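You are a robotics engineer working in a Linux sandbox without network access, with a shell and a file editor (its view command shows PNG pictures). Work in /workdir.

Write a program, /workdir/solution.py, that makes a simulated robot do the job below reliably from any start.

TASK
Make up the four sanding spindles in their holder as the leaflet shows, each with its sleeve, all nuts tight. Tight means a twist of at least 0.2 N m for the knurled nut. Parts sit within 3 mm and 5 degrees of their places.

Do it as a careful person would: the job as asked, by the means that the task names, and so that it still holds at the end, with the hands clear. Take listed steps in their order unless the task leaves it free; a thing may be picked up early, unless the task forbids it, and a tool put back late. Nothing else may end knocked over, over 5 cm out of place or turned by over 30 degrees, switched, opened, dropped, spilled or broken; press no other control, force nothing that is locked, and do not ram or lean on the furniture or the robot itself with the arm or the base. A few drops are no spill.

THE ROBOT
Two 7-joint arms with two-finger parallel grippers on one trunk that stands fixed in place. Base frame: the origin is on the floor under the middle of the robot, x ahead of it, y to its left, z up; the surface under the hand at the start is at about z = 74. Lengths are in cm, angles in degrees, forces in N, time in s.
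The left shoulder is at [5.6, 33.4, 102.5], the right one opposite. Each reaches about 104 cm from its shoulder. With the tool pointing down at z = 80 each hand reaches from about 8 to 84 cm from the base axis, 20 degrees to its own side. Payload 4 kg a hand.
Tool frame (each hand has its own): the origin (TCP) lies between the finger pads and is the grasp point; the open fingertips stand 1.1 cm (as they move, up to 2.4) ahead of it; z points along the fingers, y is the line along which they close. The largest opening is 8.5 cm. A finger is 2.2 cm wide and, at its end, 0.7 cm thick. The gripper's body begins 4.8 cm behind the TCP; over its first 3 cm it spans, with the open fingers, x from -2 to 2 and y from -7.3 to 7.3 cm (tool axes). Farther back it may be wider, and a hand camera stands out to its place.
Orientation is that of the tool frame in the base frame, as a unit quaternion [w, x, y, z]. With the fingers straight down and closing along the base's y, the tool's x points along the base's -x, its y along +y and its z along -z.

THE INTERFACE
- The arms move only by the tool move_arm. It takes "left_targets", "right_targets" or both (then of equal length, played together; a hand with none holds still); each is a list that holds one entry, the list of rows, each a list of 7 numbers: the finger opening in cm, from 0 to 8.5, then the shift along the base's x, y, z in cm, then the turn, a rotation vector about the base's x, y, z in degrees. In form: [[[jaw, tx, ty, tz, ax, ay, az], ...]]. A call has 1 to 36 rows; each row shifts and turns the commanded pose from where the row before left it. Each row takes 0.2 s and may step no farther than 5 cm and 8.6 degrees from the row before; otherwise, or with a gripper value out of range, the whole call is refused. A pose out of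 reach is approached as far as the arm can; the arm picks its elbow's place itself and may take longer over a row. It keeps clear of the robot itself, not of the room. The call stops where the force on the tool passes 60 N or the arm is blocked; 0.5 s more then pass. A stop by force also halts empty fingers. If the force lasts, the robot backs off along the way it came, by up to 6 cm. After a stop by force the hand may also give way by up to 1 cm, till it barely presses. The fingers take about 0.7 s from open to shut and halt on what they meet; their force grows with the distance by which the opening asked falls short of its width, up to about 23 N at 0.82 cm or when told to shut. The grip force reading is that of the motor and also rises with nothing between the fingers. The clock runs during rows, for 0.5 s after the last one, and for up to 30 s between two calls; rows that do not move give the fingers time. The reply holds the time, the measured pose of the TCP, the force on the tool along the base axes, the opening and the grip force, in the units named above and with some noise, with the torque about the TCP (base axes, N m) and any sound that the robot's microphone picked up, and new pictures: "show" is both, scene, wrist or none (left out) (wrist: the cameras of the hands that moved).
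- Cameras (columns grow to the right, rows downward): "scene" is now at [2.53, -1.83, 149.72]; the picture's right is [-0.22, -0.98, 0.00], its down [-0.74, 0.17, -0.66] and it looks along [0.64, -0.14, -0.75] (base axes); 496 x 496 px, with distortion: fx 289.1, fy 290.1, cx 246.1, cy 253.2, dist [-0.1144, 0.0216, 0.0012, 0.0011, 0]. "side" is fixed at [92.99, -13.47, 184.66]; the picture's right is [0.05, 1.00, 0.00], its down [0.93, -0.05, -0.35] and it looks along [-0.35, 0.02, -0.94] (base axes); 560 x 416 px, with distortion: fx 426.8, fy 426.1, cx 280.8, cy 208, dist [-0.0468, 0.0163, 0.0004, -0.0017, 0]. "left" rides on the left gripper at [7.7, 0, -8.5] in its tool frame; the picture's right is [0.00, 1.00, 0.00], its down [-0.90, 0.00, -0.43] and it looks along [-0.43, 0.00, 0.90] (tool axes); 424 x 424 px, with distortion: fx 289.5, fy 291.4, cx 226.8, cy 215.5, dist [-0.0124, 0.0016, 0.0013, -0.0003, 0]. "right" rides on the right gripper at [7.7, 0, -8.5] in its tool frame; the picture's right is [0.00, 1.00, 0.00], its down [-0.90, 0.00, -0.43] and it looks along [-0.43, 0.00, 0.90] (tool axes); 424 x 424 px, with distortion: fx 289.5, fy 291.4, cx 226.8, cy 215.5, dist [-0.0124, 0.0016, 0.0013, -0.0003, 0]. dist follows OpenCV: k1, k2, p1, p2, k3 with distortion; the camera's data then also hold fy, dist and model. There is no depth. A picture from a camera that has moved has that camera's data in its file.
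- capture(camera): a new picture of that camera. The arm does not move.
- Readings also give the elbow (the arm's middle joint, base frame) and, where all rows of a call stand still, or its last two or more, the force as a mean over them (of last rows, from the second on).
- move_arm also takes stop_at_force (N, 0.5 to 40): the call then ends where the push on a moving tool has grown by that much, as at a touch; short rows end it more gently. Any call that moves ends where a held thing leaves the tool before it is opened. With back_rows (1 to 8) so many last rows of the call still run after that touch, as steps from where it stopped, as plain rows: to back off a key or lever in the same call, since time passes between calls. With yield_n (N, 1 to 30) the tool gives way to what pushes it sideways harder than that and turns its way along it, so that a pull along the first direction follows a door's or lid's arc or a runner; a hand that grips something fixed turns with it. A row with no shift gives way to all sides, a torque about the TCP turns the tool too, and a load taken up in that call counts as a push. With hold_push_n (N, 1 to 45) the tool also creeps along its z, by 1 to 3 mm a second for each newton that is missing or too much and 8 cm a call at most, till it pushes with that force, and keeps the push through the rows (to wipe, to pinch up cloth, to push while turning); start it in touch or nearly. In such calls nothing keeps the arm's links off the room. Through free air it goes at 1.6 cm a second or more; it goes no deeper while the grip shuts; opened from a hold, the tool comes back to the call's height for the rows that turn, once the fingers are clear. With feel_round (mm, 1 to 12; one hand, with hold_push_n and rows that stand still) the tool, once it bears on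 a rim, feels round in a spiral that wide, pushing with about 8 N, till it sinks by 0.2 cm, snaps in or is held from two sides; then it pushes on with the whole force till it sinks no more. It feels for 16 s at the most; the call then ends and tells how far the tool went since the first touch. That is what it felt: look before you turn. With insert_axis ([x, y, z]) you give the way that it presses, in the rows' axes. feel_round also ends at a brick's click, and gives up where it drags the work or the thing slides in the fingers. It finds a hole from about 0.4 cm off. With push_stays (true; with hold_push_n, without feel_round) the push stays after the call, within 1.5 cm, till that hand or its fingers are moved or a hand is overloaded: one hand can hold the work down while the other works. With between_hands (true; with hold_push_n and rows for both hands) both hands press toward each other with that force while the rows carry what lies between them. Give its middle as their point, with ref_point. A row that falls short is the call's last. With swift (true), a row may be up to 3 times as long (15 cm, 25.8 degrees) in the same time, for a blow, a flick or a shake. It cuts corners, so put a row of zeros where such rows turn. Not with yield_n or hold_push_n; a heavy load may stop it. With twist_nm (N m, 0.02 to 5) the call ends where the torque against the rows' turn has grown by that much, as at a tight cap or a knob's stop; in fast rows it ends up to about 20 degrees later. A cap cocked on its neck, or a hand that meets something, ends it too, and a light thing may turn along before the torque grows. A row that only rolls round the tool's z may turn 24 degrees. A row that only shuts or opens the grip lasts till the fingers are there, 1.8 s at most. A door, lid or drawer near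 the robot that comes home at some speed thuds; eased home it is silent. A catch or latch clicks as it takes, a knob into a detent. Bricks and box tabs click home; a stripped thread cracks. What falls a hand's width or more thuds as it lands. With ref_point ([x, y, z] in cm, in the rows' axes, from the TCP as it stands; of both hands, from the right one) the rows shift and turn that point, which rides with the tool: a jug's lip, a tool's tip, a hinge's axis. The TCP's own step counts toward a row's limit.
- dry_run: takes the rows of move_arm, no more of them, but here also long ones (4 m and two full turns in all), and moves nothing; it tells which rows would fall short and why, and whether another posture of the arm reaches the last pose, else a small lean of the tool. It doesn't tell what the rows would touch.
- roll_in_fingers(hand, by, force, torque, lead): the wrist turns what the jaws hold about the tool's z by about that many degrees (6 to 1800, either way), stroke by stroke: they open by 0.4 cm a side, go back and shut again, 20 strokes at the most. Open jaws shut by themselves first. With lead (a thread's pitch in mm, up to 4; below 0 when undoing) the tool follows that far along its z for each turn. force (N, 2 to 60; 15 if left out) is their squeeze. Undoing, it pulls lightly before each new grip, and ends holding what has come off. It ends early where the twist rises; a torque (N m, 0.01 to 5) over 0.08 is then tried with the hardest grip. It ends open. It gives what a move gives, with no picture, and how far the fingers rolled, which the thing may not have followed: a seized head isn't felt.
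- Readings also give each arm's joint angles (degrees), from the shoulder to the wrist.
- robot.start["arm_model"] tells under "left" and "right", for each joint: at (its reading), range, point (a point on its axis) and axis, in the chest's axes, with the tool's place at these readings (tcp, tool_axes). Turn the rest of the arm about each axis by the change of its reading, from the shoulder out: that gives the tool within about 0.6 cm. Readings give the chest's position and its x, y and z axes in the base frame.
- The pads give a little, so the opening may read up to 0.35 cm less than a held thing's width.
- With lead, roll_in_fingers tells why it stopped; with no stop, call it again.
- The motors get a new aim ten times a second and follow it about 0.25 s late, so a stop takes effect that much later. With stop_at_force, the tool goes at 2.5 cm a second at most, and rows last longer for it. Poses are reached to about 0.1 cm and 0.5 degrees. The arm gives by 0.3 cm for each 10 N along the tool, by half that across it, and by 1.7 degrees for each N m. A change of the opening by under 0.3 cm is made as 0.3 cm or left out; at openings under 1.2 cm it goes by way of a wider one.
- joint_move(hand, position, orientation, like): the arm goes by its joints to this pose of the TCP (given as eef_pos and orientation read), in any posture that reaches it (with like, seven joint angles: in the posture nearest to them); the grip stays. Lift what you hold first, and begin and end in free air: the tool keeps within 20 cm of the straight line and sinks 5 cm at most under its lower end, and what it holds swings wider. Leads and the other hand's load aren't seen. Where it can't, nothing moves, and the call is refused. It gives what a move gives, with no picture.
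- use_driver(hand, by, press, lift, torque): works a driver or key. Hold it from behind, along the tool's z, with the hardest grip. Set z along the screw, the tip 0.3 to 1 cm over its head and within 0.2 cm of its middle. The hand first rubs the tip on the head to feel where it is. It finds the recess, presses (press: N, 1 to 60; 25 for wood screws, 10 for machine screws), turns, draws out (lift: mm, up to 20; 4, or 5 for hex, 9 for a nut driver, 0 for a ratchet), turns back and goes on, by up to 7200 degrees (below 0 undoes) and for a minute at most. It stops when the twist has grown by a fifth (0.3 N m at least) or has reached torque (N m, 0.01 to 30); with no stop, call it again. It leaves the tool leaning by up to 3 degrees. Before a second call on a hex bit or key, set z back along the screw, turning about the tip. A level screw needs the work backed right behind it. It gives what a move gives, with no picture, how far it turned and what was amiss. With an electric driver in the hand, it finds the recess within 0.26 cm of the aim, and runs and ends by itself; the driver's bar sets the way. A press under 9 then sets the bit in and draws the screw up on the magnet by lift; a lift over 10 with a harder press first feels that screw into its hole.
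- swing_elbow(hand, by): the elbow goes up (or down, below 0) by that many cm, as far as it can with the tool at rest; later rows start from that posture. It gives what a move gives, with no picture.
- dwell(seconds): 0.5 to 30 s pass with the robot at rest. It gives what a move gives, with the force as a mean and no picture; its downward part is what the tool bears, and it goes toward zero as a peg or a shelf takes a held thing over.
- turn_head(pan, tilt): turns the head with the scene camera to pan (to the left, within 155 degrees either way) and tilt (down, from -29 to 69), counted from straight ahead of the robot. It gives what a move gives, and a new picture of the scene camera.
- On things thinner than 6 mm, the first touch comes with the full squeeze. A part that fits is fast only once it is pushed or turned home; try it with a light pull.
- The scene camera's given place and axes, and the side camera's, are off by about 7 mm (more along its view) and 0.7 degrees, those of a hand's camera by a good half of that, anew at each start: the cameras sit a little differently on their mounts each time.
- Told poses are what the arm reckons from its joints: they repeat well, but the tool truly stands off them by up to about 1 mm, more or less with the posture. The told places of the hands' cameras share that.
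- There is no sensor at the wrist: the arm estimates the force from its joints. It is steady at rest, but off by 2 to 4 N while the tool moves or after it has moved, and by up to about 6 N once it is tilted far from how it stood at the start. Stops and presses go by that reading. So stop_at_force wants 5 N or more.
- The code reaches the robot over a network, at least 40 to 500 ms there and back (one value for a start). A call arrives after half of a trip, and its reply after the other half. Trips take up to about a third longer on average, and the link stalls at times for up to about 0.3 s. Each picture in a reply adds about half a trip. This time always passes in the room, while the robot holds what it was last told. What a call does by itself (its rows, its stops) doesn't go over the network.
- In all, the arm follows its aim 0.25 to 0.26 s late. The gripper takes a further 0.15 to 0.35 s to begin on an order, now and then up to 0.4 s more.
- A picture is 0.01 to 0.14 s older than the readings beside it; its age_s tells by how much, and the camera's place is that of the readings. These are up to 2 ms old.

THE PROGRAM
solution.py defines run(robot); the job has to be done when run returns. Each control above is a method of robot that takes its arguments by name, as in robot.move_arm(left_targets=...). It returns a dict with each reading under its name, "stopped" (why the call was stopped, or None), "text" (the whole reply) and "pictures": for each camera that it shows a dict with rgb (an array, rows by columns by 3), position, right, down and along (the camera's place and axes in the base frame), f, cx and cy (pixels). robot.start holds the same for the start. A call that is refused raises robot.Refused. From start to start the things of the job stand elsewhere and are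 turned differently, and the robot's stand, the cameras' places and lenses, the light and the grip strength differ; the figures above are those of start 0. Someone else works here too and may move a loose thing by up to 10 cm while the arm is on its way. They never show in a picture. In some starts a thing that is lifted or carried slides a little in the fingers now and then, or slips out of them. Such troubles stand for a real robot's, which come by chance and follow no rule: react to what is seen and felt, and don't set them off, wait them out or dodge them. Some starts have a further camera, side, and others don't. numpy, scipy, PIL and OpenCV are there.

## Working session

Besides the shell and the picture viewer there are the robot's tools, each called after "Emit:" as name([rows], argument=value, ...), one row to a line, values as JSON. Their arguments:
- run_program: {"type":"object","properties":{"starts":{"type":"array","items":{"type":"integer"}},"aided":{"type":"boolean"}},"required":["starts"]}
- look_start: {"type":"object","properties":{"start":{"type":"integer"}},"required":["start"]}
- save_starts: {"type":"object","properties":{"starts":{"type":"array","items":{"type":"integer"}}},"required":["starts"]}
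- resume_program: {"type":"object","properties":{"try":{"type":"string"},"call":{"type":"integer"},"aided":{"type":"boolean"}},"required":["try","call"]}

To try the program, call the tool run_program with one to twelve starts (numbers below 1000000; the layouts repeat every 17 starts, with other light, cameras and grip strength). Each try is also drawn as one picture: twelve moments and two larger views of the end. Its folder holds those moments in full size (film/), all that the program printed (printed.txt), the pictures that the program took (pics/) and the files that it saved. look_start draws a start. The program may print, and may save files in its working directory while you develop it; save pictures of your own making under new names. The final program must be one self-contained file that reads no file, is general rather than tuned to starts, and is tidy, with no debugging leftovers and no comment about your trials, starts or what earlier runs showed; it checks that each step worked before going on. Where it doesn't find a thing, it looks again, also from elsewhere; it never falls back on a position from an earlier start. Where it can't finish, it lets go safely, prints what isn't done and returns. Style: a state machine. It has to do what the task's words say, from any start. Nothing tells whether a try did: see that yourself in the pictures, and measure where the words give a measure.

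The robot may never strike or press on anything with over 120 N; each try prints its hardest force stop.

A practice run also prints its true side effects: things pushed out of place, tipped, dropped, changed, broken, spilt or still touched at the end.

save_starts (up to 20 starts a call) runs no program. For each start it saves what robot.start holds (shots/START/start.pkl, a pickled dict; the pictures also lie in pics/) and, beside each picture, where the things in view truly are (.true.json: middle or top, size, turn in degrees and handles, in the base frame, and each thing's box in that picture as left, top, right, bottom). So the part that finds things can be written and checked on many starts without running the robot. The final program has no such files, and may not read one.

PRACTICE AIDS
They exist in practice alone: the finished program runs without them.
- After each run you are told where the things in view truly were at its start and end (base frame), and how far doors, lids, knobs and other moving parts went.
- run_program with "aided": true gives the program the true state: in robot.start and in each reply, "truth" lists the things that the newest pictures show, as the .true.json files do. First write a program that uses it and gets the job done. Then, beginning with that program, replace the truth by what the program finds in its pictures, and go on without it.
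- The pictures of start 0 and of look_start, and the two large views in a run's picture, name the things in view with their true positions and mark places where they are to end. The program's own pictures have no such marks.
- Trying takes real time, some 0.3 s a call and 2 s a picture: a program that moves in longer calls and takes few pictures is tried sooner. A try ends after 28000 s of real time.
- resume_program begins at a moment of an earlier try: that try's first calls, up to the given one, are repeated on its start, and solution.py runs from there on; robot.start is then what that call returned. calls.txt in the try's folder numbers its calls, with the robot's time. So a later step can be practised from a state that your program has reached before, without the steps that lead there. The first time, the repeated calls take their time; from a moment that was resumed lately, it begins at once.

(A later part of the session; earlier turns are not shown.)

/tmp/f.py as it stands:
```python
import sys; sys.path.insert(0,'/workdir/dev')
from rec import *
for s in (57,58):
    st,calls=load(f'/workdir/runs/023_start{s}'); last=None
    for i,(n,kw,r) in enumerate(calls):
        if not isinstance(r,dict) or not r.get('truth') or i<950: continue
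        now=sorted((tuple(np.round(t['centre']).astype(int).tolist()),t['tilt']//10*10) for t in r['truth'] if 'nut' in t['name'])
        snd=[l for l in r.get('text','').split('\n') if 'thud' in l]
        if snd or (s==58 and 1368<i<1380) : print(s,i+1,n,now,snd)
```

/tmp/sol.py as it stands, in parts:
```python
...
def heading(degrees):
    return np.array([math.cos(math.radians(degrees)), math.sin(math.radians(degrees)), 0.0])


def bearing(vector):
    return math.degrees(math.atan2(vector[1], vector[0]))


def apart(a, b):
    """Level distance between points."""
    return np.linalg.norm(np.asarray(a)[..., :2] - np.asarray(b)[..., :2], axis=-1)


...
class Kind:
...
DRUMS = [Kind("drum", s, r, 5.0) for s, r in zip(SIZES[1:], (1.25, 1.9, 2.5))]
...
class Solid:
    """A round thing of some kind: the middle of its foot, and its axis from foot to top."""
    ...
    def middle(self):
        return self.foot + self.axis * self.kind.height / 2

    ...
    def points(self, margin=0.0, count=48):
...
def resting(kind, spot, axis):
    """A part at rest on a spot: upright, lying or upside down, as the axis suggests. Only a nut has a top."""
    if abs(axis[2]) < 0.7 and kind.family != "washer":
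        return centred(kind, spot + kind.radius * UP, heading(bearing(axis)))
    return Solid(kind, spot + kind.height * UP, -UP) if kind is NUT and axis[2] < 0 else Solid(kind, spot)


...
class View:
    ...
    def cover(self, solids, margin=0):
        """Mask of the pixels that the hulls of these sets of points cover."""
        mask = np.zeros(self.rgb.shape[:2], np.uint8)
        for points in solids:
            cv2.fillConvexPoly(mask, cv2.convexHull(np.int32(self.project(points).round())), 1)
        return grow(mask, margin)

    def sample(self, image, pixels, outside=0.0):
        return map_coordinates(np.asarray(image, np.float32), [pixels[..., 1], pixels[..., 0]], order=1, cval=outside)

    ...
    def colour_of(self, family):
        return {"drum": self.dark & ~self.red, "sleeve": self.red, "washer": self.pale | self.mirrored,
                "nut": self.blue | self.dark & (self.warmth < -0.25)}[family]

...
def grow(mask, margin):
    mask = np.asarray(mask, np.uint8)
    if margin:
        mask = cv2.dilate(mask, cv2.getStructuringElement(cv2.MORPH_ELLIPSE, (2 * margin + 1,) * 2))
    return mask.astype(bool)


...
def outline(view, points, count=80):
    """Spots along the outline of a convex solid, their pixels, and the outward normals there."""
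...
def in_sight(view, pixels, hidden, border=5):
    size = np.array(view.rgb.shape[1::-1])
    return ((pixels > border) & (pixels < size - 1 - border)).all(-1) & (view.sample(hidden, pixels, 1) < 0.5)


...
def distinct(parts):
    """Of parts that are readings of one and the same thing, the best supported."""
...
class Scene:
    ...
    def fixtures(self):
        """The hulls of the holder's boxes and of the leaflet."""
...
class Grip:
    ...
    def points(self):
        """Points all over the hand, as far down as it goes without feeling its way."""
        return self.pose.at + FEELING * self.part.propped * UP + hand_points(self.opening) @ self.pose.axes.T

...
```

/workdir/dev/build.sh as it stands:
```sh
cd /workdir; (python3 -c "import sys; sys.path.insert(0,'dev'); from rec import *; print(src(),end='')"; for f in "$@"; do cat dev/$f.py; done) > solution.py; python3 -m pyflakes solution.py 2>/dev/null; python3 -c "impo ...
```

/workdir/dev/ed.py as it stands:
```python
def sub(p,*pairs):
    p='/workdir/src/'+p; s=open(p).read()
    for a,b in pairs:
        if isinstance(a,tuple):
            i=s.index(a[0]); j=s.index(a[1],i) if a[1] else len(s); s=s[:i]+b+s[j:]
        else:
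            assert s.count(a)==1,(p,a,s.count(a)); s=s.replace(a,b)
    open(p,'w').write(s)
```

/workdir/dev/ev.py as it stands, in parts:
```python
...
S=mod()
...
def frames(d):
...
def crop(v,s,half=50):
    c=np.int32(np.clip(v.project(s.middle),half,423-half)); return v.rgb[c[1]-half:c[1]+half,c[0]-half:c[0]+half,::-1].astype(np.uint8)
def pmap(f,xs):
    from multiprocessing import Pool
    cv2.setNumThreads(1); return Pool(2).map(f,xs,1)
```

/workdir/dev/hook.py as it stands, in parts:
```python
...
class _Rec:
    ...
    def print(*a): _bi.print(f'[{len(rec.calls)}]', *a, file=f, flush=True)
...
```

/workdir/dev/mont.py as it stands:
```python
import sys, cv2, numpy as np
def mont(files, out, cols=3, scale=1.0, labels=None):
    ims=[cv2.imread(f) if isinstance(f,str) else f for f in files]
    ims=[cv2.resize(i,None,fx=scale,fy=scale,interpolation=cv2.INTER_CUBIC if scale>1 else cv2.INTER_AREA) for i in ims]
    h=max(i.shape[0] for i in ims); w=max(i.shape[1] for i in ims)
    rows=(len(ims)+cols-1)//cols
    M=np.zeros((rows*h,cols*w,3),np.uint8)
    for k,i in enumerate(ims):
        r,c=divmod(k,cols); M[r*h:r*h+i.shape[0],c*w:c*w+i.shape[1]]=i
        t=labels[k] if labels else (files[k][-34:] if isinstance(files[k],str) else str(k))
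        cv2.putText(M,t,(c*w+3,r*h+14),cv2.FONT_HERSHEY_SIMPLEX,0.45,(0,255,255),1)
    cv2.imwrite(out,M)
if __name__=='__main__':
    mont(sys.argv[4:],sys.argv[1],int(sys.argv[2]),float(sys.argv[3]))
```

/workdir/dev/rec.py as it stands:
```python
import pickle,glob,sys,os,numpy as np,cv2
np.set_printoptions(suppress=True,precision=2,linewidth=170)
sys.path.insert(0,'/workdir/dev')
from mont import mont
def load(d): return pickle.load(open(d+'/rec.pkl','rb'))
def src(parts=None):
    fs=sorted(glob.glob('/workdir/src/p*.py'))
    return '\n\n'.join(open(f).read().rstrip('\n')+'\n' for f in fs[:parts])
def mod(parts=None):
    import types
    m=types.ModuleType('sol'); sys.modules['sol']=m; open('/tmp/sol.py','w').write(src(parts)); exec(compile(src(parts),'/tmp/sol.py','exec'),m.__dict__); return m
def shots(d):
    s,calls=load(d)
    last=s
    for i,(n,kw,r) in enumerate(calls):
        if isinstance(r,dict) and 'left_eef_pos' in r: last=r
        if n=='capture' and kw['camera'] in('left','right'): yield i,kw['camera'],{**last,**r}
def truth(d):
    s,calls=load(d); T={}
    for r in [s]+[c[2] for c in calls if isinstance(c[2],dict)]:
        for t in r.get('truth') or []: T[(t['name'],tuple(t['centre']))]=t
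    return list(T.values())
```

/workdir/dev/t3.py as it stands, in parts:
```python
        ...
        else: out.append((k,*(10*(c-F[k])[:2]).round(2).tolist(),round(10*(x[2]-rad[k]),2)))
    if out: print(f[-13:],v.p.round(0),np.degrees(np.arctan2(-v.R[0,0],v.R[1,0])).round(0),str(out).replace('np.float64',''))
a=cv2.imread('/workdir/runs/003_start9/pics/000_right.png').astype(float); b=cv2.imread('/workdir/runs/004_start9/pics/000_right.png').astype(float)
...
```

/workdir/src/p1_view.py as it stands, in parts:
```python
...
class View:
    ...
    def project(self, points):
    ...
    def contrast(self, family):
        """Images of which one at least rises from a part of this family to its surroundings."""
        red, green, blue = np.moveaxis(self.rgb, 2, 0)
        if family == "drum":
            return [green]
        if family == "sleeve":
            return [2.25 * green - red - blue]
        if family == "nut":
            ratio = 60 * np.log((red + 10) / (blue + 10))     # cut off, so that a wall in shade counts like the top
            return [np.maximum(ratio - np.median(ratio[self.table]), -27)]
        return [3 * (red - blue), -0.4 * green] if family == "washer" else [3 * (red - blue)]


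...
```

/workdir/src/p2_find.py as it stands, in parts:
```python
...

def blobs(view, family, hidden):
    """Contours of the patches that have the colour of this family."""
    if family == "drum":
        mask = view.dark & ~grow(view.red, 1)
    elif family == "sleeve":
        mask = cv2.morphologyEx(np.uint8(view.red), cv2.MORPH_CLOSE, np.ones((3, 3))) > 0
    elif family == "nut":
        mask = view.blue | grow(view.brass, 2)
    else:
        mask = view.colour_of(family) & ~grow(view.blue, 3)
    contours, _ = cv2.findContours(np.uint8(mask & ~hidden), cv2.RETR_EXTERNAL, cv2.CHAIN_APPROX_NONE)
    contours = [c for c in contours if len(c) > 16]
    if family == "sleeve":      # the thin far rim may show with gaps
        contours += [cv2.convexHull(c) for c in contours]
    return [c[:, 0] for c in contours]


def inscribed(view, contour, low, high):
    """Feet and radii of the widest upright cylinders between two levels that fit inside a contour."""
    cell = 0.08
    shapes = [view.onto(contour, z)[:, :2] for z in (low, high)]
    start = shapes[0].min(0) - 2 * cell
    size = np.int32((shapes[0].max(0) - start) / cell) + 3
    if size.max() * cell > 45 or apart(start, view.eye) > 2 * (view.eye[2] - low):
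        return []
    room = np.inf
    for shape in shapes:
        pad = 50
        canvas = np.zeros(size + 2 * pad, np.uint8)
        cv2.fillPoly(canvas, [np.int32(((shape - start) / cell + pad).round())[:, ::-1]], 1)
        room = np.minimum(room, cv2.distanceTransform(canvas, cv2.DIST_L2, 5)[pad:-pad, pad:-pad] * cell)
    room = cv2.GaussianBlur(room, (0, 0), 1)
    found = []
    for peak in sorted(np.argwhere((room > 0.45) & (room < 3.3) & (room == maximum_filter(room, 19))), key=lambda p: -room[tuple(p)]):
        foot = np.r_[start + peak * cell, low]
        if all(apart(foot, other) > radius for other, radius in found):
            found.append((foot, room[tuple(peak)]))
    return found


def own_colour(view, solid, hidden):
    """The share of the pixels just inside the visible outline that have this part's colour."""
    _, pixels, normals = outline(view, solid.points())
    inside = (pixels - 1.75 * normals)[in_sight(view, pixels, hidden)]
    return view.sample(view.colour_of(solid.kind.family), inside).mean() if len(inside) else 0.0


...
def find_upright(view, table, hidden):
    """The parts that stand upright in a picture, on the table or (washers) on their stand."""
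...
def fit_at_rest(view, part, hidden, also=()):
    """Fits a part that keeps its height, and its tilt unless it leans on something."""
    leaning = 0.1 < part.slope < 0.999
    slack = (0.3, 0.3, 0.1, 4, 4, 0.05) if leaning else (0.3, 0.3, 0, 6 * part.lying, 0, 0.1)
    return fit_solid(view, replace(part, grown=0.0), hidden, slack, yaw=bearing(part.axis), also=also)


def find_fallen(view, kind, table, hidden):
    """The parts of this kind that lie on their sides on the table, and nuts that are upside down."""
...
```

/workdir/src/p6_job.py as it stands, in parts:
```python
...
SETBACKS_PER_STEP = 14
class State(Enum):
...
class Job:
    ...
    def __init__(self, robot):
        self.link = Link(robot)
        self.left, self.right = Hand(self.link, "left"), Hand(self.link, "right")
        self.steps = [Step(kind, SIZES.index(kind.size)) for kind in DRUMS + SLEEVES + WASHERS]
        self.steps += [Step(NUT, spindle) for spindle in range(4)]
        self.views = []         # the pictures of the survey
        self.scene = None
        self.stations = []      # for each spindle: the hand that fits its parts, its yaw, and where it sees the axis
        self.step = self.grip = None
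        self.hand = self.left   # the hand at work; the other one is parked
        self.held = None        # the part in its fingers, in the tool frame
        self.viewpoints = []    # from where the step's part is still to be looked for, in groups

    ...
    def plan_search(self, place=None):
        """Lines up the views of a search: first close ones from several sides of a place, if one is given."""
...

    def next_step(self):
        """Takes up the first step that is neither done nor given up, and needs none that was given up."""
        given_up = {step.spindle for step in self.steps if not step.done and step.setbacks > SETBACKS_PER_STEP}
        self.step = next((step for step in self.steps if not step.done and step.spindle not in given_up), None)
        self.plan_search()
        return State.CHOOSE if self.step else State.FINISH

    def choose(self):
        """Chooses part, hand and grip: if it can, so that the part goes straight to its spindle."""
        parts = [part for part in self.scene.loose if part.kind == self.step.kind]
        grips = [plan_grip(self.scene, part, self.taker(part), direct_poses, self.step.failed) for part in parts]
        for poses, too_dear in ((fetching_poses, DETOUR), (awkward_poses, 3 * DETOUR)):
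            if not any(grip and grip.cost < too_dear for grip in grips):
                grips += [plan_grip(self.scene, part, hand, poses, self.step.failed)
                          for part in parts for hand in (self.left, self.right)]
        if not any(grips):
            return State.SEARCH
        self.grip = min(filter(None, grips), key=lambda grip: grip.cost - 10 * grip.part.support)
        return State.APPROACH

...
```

View /workdir/dev/m2.png

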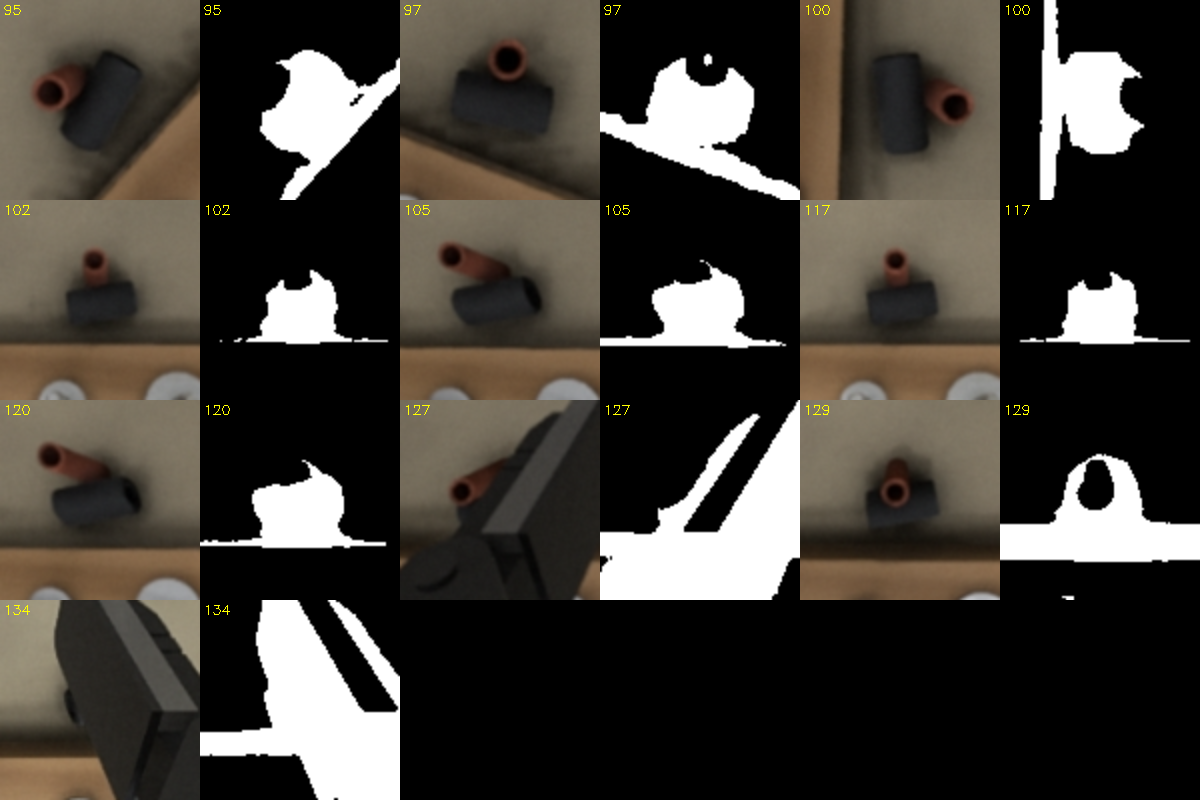

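View /workdir/dev/m.png

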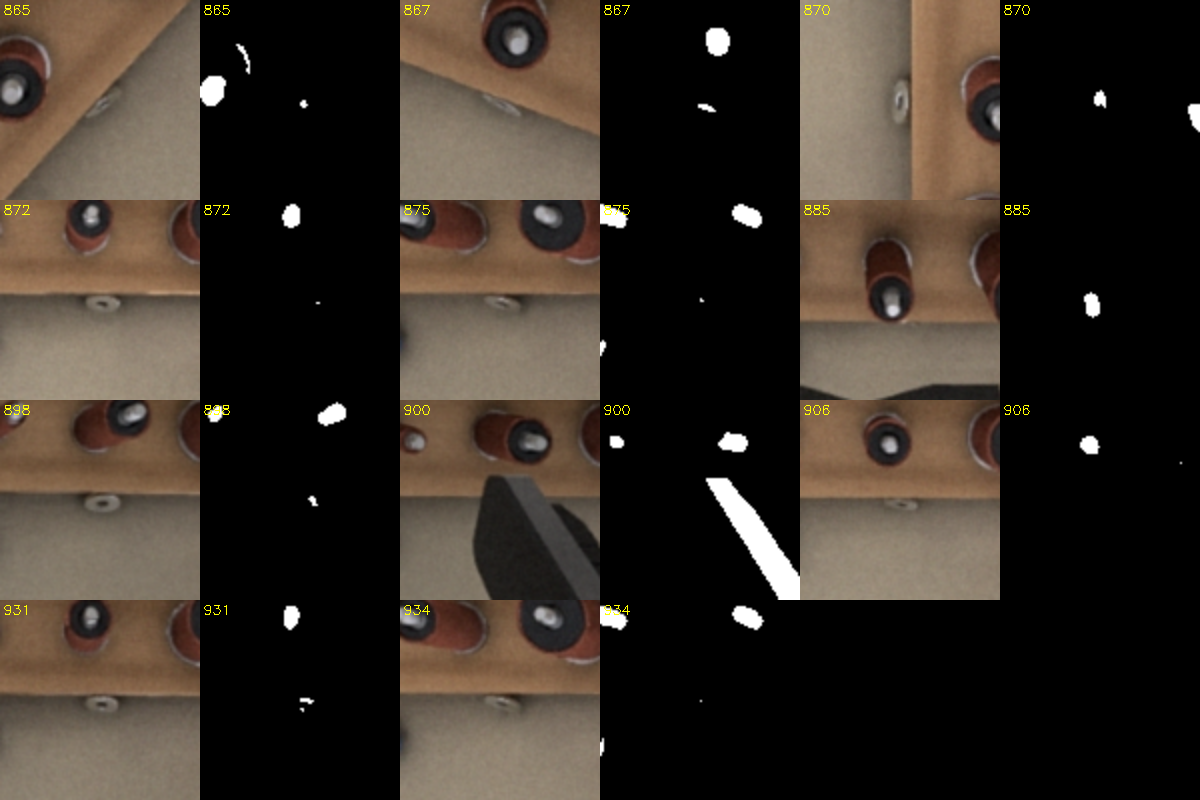

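```bash
cd /workdir; cat > /tmp/e.py <<'EOF'
import sys; sys.path.insert(0,'/workdir/dev')
from ed import sub
sub('p2_find.py',
(('''def blobs(view''','''def inscribed('''),'''def blobs(view, family, hidden):
    """Contours of the patches that have the colour of this family."""
    if family == "drum":        # where shadows are as dark as rubber, they are still warmer
        masks = [view.dark & ~grow(view.red, 1), grow(~grow(~view.dark | (view.warmth > -0.15), 2), 2)]
    elif family == "sleeve":
        masks = [cv2.morphologyEx(np.uint8(view.red), cv2.MORPH_CLOSE, np.ones((3, 3))) > 0]
    elif family == "nut":
        masks = [view.blue | grow(view.brass, 2)]
    else:
        masks = [view.colour_of(family) & ~grow(view.blue, 3)]
    contours = [contour for mask in masks for contour in
                cv2.findContours(np.uint8(mask & ~hidden), cv2.RETR_EXTERNAL, cv2.CHAIN_APPROX_NONE)[0] if len(contour) > 16]
    if family == "sleeve":      # the thin far rim may show with gaps
        contours += [cv2.convexHull(contour) for contour in contours]
    return [contour[:, 0] for contour in contours]


'''))
EOF
python3 /tmp/e.py; cd dev;python3 st.py 27_81 92 135 drum 0 | sed 's/np.float64//g;s/array//g' | cut -c1-200; cat > /tmp/t.py <<'EOF'
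import sys; sys.path.insert(0,'/workdir/dev')
from ev import *
for v,sc in frames('/workdir/runs/027_start81'):
    if v.i not in (95,97,100,102,105): continue
    k=S.DRUMS[0]; hid=v.fingers|v.cover(sc.fixtures(),1)
    up=S.find_upright(v,sc.table,hid); sure=v.cover([p.points() for p in up if p.support>.9],2)
    for yaw in (90,100):
        g=S.resting(k,np.array([60.3,-11.6,sc.table]),S.heading(yaw)); p=S.fit_at_rest(v,g,hid|sure)
        _,px,n=S.outline(v,p.points()); seen=S.in_sight(v,px,hid|sure); out=np.r_[(px+5*n)[seen],(px+12*n)[seen]]
        print(v.i,p.middle.round(2),round(S.bearing(p.axis)),'s%.2f v%.2f g%.2f own %.2f bench %.2f'%(p.support,p.visible,p.grown,S.own_colour(v,p,hid|sure),v.sample(v.table|v.wood,out).mean()), 'w in',np.percentile(v.sample(v.warmth,(px-4*n)[seen]),[10,50,90]).round(2),'out',np.percentile(v.sample(v.warmth,out),[10,50,90]).round(2))
EOF
python3 /tmp/t.py
```

```text
95 [ 60. -19. 106.] (([ 60.3, -11.6,  75.2]), 90) []
97 [ 62. -12. 106.] (([ 60.3, -11.6,  75.2]), 90) []
100 [ 56.  -7. 106.] (([ 60.3, -11.6,  75.2]), 90) []
102 [ 51. -12. 117.] (([ 60.3, -11.6,  75.2]), 90) []
105 [ 53. -36. 116.] (([ 60.3, -11.6,  75.2]), 90) []
108 [ 51. -60. 117.] (([ 60.3, -11.6,  75.2]), 90) [(([ 78.17, -78.38,  76.51]), 0, 0, (0.69), (1.0))]
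110 [ 80. -79. 102.] (([ 60.3, -11.6,  75.2]), 90) []
113 [ 80. -80. 107.] (([ 60.3, -11.6,  75.2]), 90) []
117 [ 51. -12. 117.] (([ 60.3, -11.6,  75.2]), 90) []
120 [ 53. -36. 116.] (([ 60.3, -11.6,  75.2]), 90) []
122 [ 51. -60. 117.] (([ 60.3, -11.6,  75.2]), 90) []
125 [ 75. -60. 117.] (([ 60.3, -11.6,  75.2]), 90) []
127 [ 75. -36. 117.] (([ 60.3, -11.6,  75.2]), 90) []
129 [ 75. -12. 117.] (([ 60.3, -11.6,  75.2]), 90) []
134 [ 75.   6. 117.] (([ 60.3, -11.6,  75.2]), 90) []
95 [ 60.33 -11.62  75.26] 100 s0.62 v1.00 g-0.03 own 0.90 bench 0.49 w in [-0.3  -0.27 -0.2 ] out [-0.    0.03  0.52]
95 [ 60.32 -11.62  75.26] 100 s0.62 v1.00 g-0.03 own 0.90 bench 0.49 w in [-0.3  -0.27 -0.2 ] out [-0.    0.03  0.52]
97 [ 60.43 -11.62  75.26] 94 s0.46 v0.85 g0.07 own 0.94 bench 0.65 w in [-0.29 -0.27 -0.09] out [-0.    0.01  0.06]
97 [ 60.32 -11.63  75.26] 100 s0.57 v0.86 g-0.02 own 1.00 bench 0.60 w in [-0.29 -0.28 -0.2 ] out [0.   0.02 0.08]
100 [ 60.08 -11.65  75.26] 98 s0.72 v1.00 g0.21 own 0.87 bench 0.55 w in [-0.28 -0.22 -0.1 ] out [0.   0.03 0.48]
100 [ 60.32 -11.63  75.26] 100 s0.57 v1.00 g-0.02 own 0.94 bench 0.50 w in [-0.3  -0.27 -0.22] out [-0.    0.02  0.48]
102 [ 60.3  -11.61  75.26] 100 s0.70 v1.00 g0.01 own 0.93 bench 0.60 w in [-0.28 -0.26 -0.22] out [-0.    0.03  0.36]
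102 [ 60.29 -11.6   75.26] 101 s0.70 v1.00 g0.01 own 0.93 bench 0.60 w in [-0.28 -0.26 -0.22] out [-0.    0.03  0.34]
105 [ 60.28 -11.69  75.26] 100 s0.65 v1.00 g-0.04 own 1.00 bench 0.52 w in [-0.29 -0.26 -0.2 ] out [0.   0.03 0.55]
105 [ 60.28 -11.69  75.26] 100 s0.68 v1.00 g-0.04 own 1.00 bench 0.52 w in [-0.29 -0.26 -0.2 ] out [0.   0.03 0.55]
```

```bash
cd /workdir/dev; cat > dd.py <<'EOF'
# drum finding against the truth
from ev import *
def work(d):
    st=dict(n=0,hit=0,false=0,fn=0,fhit=0,ffalse=0); err=[]; out=[]; cnt=0
    for v,sc in frames(d):
        loose=[t for t in v.T if t.kind.family=='drum' and t.where=='loose']
        if v.i>420: break
        if v.g>1.5 or not loose: continue
        hid=v.fingers|v.cover(sc.fixtures()+[p.points(.1) for p in sc.mounted],1)
        U=S.find_upright(v,sc.table,hid); up=[p for p in U if p.kind.family=='drum']
        vis=[t for t in loose if S.in_sight(v,v.project(t.middle[None]),hid,25).all() and t.middle[2]<76.7]
        for t in vis:
            if t.t['tilt']%180<5:
                st['n']+=1; m=[p for p in up if p.kind==t.kind and S.apart(p.middle,t.middle)<.6]
                if m: st['hit']+=1; err.append(S.apart(m[0].middle,t.middle))
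        st['false']+=sum(not any(p.kind==t.kind and S.apart(p.middle,t.middle)<1 for t in v.T) for p in up)
        for t in vis:
            if 80<t.t['tilt']<100:
                F=S.find_fallen(v,t.kind,sc.table,hid|v.cover([p.points() for p in U if p.support>.9],2)); st['fn']+=1
                st['fhit']+=any(S.apart(p.middle,t.middle)<.6 for p in F); st['ffalse']+=sum(S.apart(p.middle,t.middle)>.6 for p in F)
    return st,err
R=pmap(work,sorted(glob.glob('/workdir/runs/'+sys.argv[1])))
print({k:int(sum(r[0][k] for r in R)) for k in R[0][0]},np.percentile(sum((r[1] for r in R),[]),[50,90,99]).round(3))
EOF
cp ../src/p2_find.py /tmp/p2_new.py; python3 - <<'EOF'
import sys; sys.path.insert(0,'/workdir/dev')
from ed import sub
sub('p2_find.py',(", grow(~grow(~view.dark | (view.warmth > -0.15), 2), 2)]","]"))
EOF
python3 dd.py '027*'; cp /tmp/p2_new.py ../src/p2_find.py;  python3 dd.py '027*'; python3 - <<'EOF'
import sys; sys.path.insert(0,'/workdir/dev')
from ed import sub
sub('p1_view.py',("            return [green]","            return [green, 100 * self.warmth * self.dark]"))
EOF
python3 dd.py '027*'; python3 /tmp/t.py | cut -c1-80
```

```text
{'n': 180, 'hit': 153, 'false': 4, 'fn': 117, 'fhit': 70, 'ffalse': 0} [0.06 0.1  0.16]
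{'n': 180, 'hit': 153, 'false': 4, 'fn': 117, 'fhit': 81, 'ffalse': 0} [0.06 0.1  0.16]
{'n': 180, 'hit': 154, 'false': 5, 'fn': 117, 'fhit': 111, 'ffalse': 0} [0.06 0.1  0.16]
95 [ 60.28 -11.63  75.26] 100 s0.89 v1.00 g0.00 own 0.90 bench 0.49 w in [-0.29 
95 [ 60.28 -11.63  75.26] 100 s0.89 v1.00 g0.00 own 0.90 bench 0.49 w in [-0.29 
97 [ 60.3  -11.65  75.26] 100 s0.97 v0.85 g-0.01 own 1.00 bench 0.60 w in [-0.29
97 [ 60.3  -11.65  75.26] 100 s0.97 v0.86 g-0.01 own 1.00 bench 0.59 w in [-0.29
100 [ 60.29 -11.63  75.26] 100 s0.97 v1.00 g-0.02 own 0.95 bench 0.50 w in [-0.2
100 [ 60.29 -11.63  75.26] 100 s0.97 v1.00 g-0.02 own 0.95 bench 0.50 w in [-0.2
102 [ 60.2  -11.63  75.26] 99 s0.96 v1.00 g-0.03 own 1.00 bench 0.60 w in [-0.28
102 [ 60.21 -11.62  75.26] 101 s0.97 v1.00 g-0.05 own 1.00 bench 0.59 w in [-0.2
105 [ 60.3  -11.69  75.26] 100 s0.94 v1.00 g-0.04 own 1.00 bench 0.52 w in [-0.2
105 [ 60.3  -11.69  75.26] 100 s0.94 v1.00 g-0.04 own 1.00 bench 0.52 w in [-0.2
```

```bash
cd /workdir/dev; cat > df.py <<'EOF'
# per-view hit rates of parts on the table, against the truth
from ev import *
from collections import Counter
FAM=sys.argv[2].split(',')
def work(d):
    st=Counter(); ims=[]; seenk=Counter()
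    for v,sc in frames(d):
        if v.g>1.5 or v.i<70: continue
        sc.mounted=[m for m in sc.mounted if m.foot[2]>77.1 and m.t['tilt']%180<10]
        hid=v.fingers|v.cover(sc.fixtures()+[p.points(.1) for p in sc.mounted],1); U=None
        for t in v.T:
            if t.kind.family not in FAM or t.where!='loose': continue
            tl=t.t['tilt']; pose='lying' if 85<tl<95 else 'down' if tl>175 and t.kind is S.NUT else 'up' if tl%180<5 or tl>175 else None
            h=t.kind.radius if pose=='lying' else t.kind.height/2
            if pose is None or abs(t.middle[2]-sc.table-h)>.2 or S.apart(t.middle,v.eye)>.8*(v.eye[2]-sc.table): continue
            ring=S.Solid(S.Kind('x','',max(t.kind.radius,t.kind.height/2*(pose=='lying')),0),t.middle).points()
            if S.in_sight(v,v.project(ring),hid,8).mean()<.85: continue
            key=(t.kind.family,pose); seenk[key,tuple(t.middle.round())]+=1
            if seenk[key,tuple(t.middle.round())]>(2 if pose=='up' else 5): continue
            if U is None: U=S.find_upright(v,sc.table,hid)
            F=U+(S.find_fallen(v,t.kind,sc.table,hid|v.cover([p.points() for p in U if p.support>.9],2)) if pose!='up' else [])
            F=[p for p in S.distinct(F) if p.kind==t.kind and S.apart(p.middle,t.middle)<.6]
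            ok=any(p.lying if pose=='lying' else p.upright if pose=='up' else p.tilt>170 for p in F)
            st[key,'ok' if ok else 'wrong' if F else 'miss']+=1
            if not ok: ims.append((cv2.resize(crop(v,t,40),None,fx=2,fy=2),f'{d[-2:]}:{v.i} {pose}'+' W'*bool(F)))
    return st,ims
R=pmap(work,sorted(glob.glob('/workdir/runs/'+sys.argv[1])))
for k,n in sorted(sum((r[0] for r in R),Counter()).items()): print(k,n)
ims=sum((r[1][:8] for r in R),[])
if ims: mont([i[0] for i in ims],'/workdir/dev/m.png',8,1,[i[1] for i in ims])
EOF
time python3 df.py '027*' sleeve,nut,washer
```

```text
(('nut', 'down'), 'miss') 1
(('nut', 'down'), 'ok') 18
(('nut', 'down'), 'wrong') 1
(('nut', 'lying'), 'miss') 1
(('nut', 'lying'), 'ok') 22
(('nut', 'up'), 'ok') 89
(('sleeve', 'lying'), 'miss') 4
(('sleeve', 'lying'), 'ok') 46
(('sleeve', 'up'), 'miss') 2
(('sleeve', 'up'), 'ok') 75
(('washer', 'up'), 'ok') 106
real	0m42.151s
user	1m14.345s
sys	0m3.145s
```

```bash
cd /workdir; cat > /tmp/e.py <<'EOF'
import sys; sys.path.insert(0,'/workdir/dev')
from ed import sub
sub('p6_job.py',
(('''    def next_step(self):''','''    def choose(self):'''),'''    def next_step(self):
        """Takes up the first step that is neither done nor given up, and needs none that was given up.

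        The steps that were given up get a second round at the end, when the bench is emptier.
        """
        given_up = {step.spindle for step in self.steps if not step.done and step.setbacks > SETBACKS_PER_STEP}
        self.step = next((step for step in self.steps if not step.done and step.spindle not in given_up), None)
        self.plan_search()
        if self.step:
            return State.CHECK if self.step.offered else State.CHOOSE
        if self.second_round or not given_up:
            return State.FINISH
        self.second_round = True
        for step in self.steps:
            step.setbacks = 0
        return State.NEXT_STEP

'''),
('''        self.step = self.grip = None
''','''        self.step = self.grip = None
        self.second_round = False
'''))
sub('p1_view.py',("            return [green, 100 * self.warmth * self.dark]","            return [green, 100 * self.warmth * self.dark]     # the latter tells rubber from shadow"))
EOF
python3 /tmp/e.py; cat dev/tq2.py; cat dev/tq.py | head -30
```

```text
from rec import *
for a in sys.argv[1:]:
    d,n0=a.split(':'); r,s=d.split('_'); st,calls=load(f'/workdir/runs/{int(r):03d}_start{s}'); i=int(n0)-1
    key=next(k for k in calls[i][1] if k.endswith('_targets')); h=key[:-8]; p=calls[i][2][h+'_eef_pos']
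    def ny(c):
        y=[t['yaw'] for t in c[2].get('truth') or [] if 'nut' in t['name'] and np.hypot(t['centre'][0]-p[0],t['centre'][1]-p[1])<1]
        return int(y[0]) if y else None
    print(a,[(c[2]['text'].split('fingers rolled: ')[1].split()[0:3:2],ny(c),c[2][h+'_eef_pos']) for c in calls[i-12:i] if c[0]=='roll_in_fingers'])
    cs=calls[i-1:i+21]
    print('  M',' '.join(f"{100*c[2][h+'_moment'][2]:4.0f}" for c in cs)); print('  o',' '.join(f"{100*(c[2][h+'_opening']-2.6):4.0f}" for c in cs)); print('  n',' '.join(f"{ny(c):4d}" for c in cs))
    print('  g',' '.join(f"{c[2][h+'_grip_force']:4.0f}" for c in cs))
# twists of the finishing strokes, and the nut's true turn during and after them
from rec import *
for d in sorted(glob.glob('/workdir/runs/'+sys.argv[1])):
    st,calls=load(d); print(d[-11:])
    i=0
    while i<len(calls):
        n,kw,r=calls[i]; key=next((k for k in kw if k.endswith('_targets')),None)
        if key and len(kw[key][0])>=4 and kw[key][0][0][0]==0 and kw[key][0][0][1:4]==[0,0,0] and kw[key][0][0][6]<=-7:
            h=key[:-8]; j=i
            while calls[j][1].get(key,[[[1]]])[0][0][0]==0: j+=1
            m=np.array([c[2][h+'_moment'][2] for c in calls[i:j]]); p=r[h+'_eef_pos']
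            def ny(c):
                y=[t['yaw'] for t in c[2].get('truth') or [] if 'nut' in t['name'] and np.hypot(t['centre'][0]-p[0],t['centre'][1]-p[1])<1]
                return int(y[0]) if y else None
            k=i
            while calls[k][0]!='roll_in_fingers': k-=1
            q=k
            while calls[q-1][0]=='roll_in_fingers': q-=1
            rolled=[float(c[2]['text'].split('fingers rolled: ')[1].split()[0]) for c in calls[q:k+1]]
            F=np.array([c[2][h+'_ft_force'] for c in calls[i:j]])
            print(f"  {i+1} {h[0]} gf{r[h+'_grip_force']:.0f} mean {m.mean():.2f} top {np.sort(m)[-3:]} nut {ny(calls[q-1])},{ny(calls[k])},{ny(calls[i-1])},{ny(calls[i])},{ny(calls[j-1])},{ny(calls[j+3])} rolled {int(sum(rolled))}/{int(rolled[-1])} z{p[2]} F{np.abs(F).max(0)}")
            i=j
        i+=1
```

```bash
cd /workdir/dev; cat > tq3.py <<'EOF'
# each nut's true turn from the end of the rolling to the end of the step, and the largest turn back
from rec import *
for d in sorted(glob.glob('/workdir/runs/'+sys.argv[1])):
    st,calls=load(d); row=[]
    idx=[i for i,c in enumerate(calls) if c[0]=='roll_in_fingers' and calls[i+1][0]!='roll_in_fingers']
    for i in idx:
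        h=calls[i][1]['hand']; p=calls[i][2][h+'_eef_pos']; ys=[]
        for c in calls[i:]:
            if isinstance(c[2],str): continue
            y=[t['yaw'] for t in c[2].get('truth') or [] if 'nut' in t['name'] and np.hypot(t['centre'][0]-p[0],t['centre'][1]-p[1])<1]
            if y: ys.append(y[0])
        ys=-np.degrees(np.unwrap(np.radians(ys))); ys-=ys[0]
        row.append(f'{ys.max():4.0f}/{ys.max()-ys[-1]:<2.0f}')
    print(d[-3:],'gf%.0f'%max(c[2].get('right_grip_force',0) for c in calls if not isinstance(c[2],str) and 'right_grip_force' in c[2]),' '.join(row))
EOF
python3 tq3.py '025*'
```

```text
t62 gf34    3/0    27/0    26/0    27/0 
t63 gf29    0/0    20/0    15/0    22/0 
t64 gf27   25/0    14/0    18/0    18/0     5/0 
t65 gf32    2/0    22/0    30/0     5/0    25/0 
t66 gf44   29/0    28/0    32/0    33/0 
t67 gf32   25/0    24/0    22/0     5/0 
t69 gf26   15/0    26/0     8/0    24/0     7/0    20/0 
t74 gf37    0/0    27/0    24/0    26/0 
t75 gf27  117/0    16/0    17/0    21/0    14/0 
t76 gf46   34/0    37/0    35/0    38/0 
t77 gf39   35/0    34/0    31/0    30/0 
t78 gf30   23/0    19/0    12/0    15/0 
```

```bash
cd /workdir; cp -r src dev/src_v28; sh dev/build.sh trace hook
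```

```text
1839 solution.py
```

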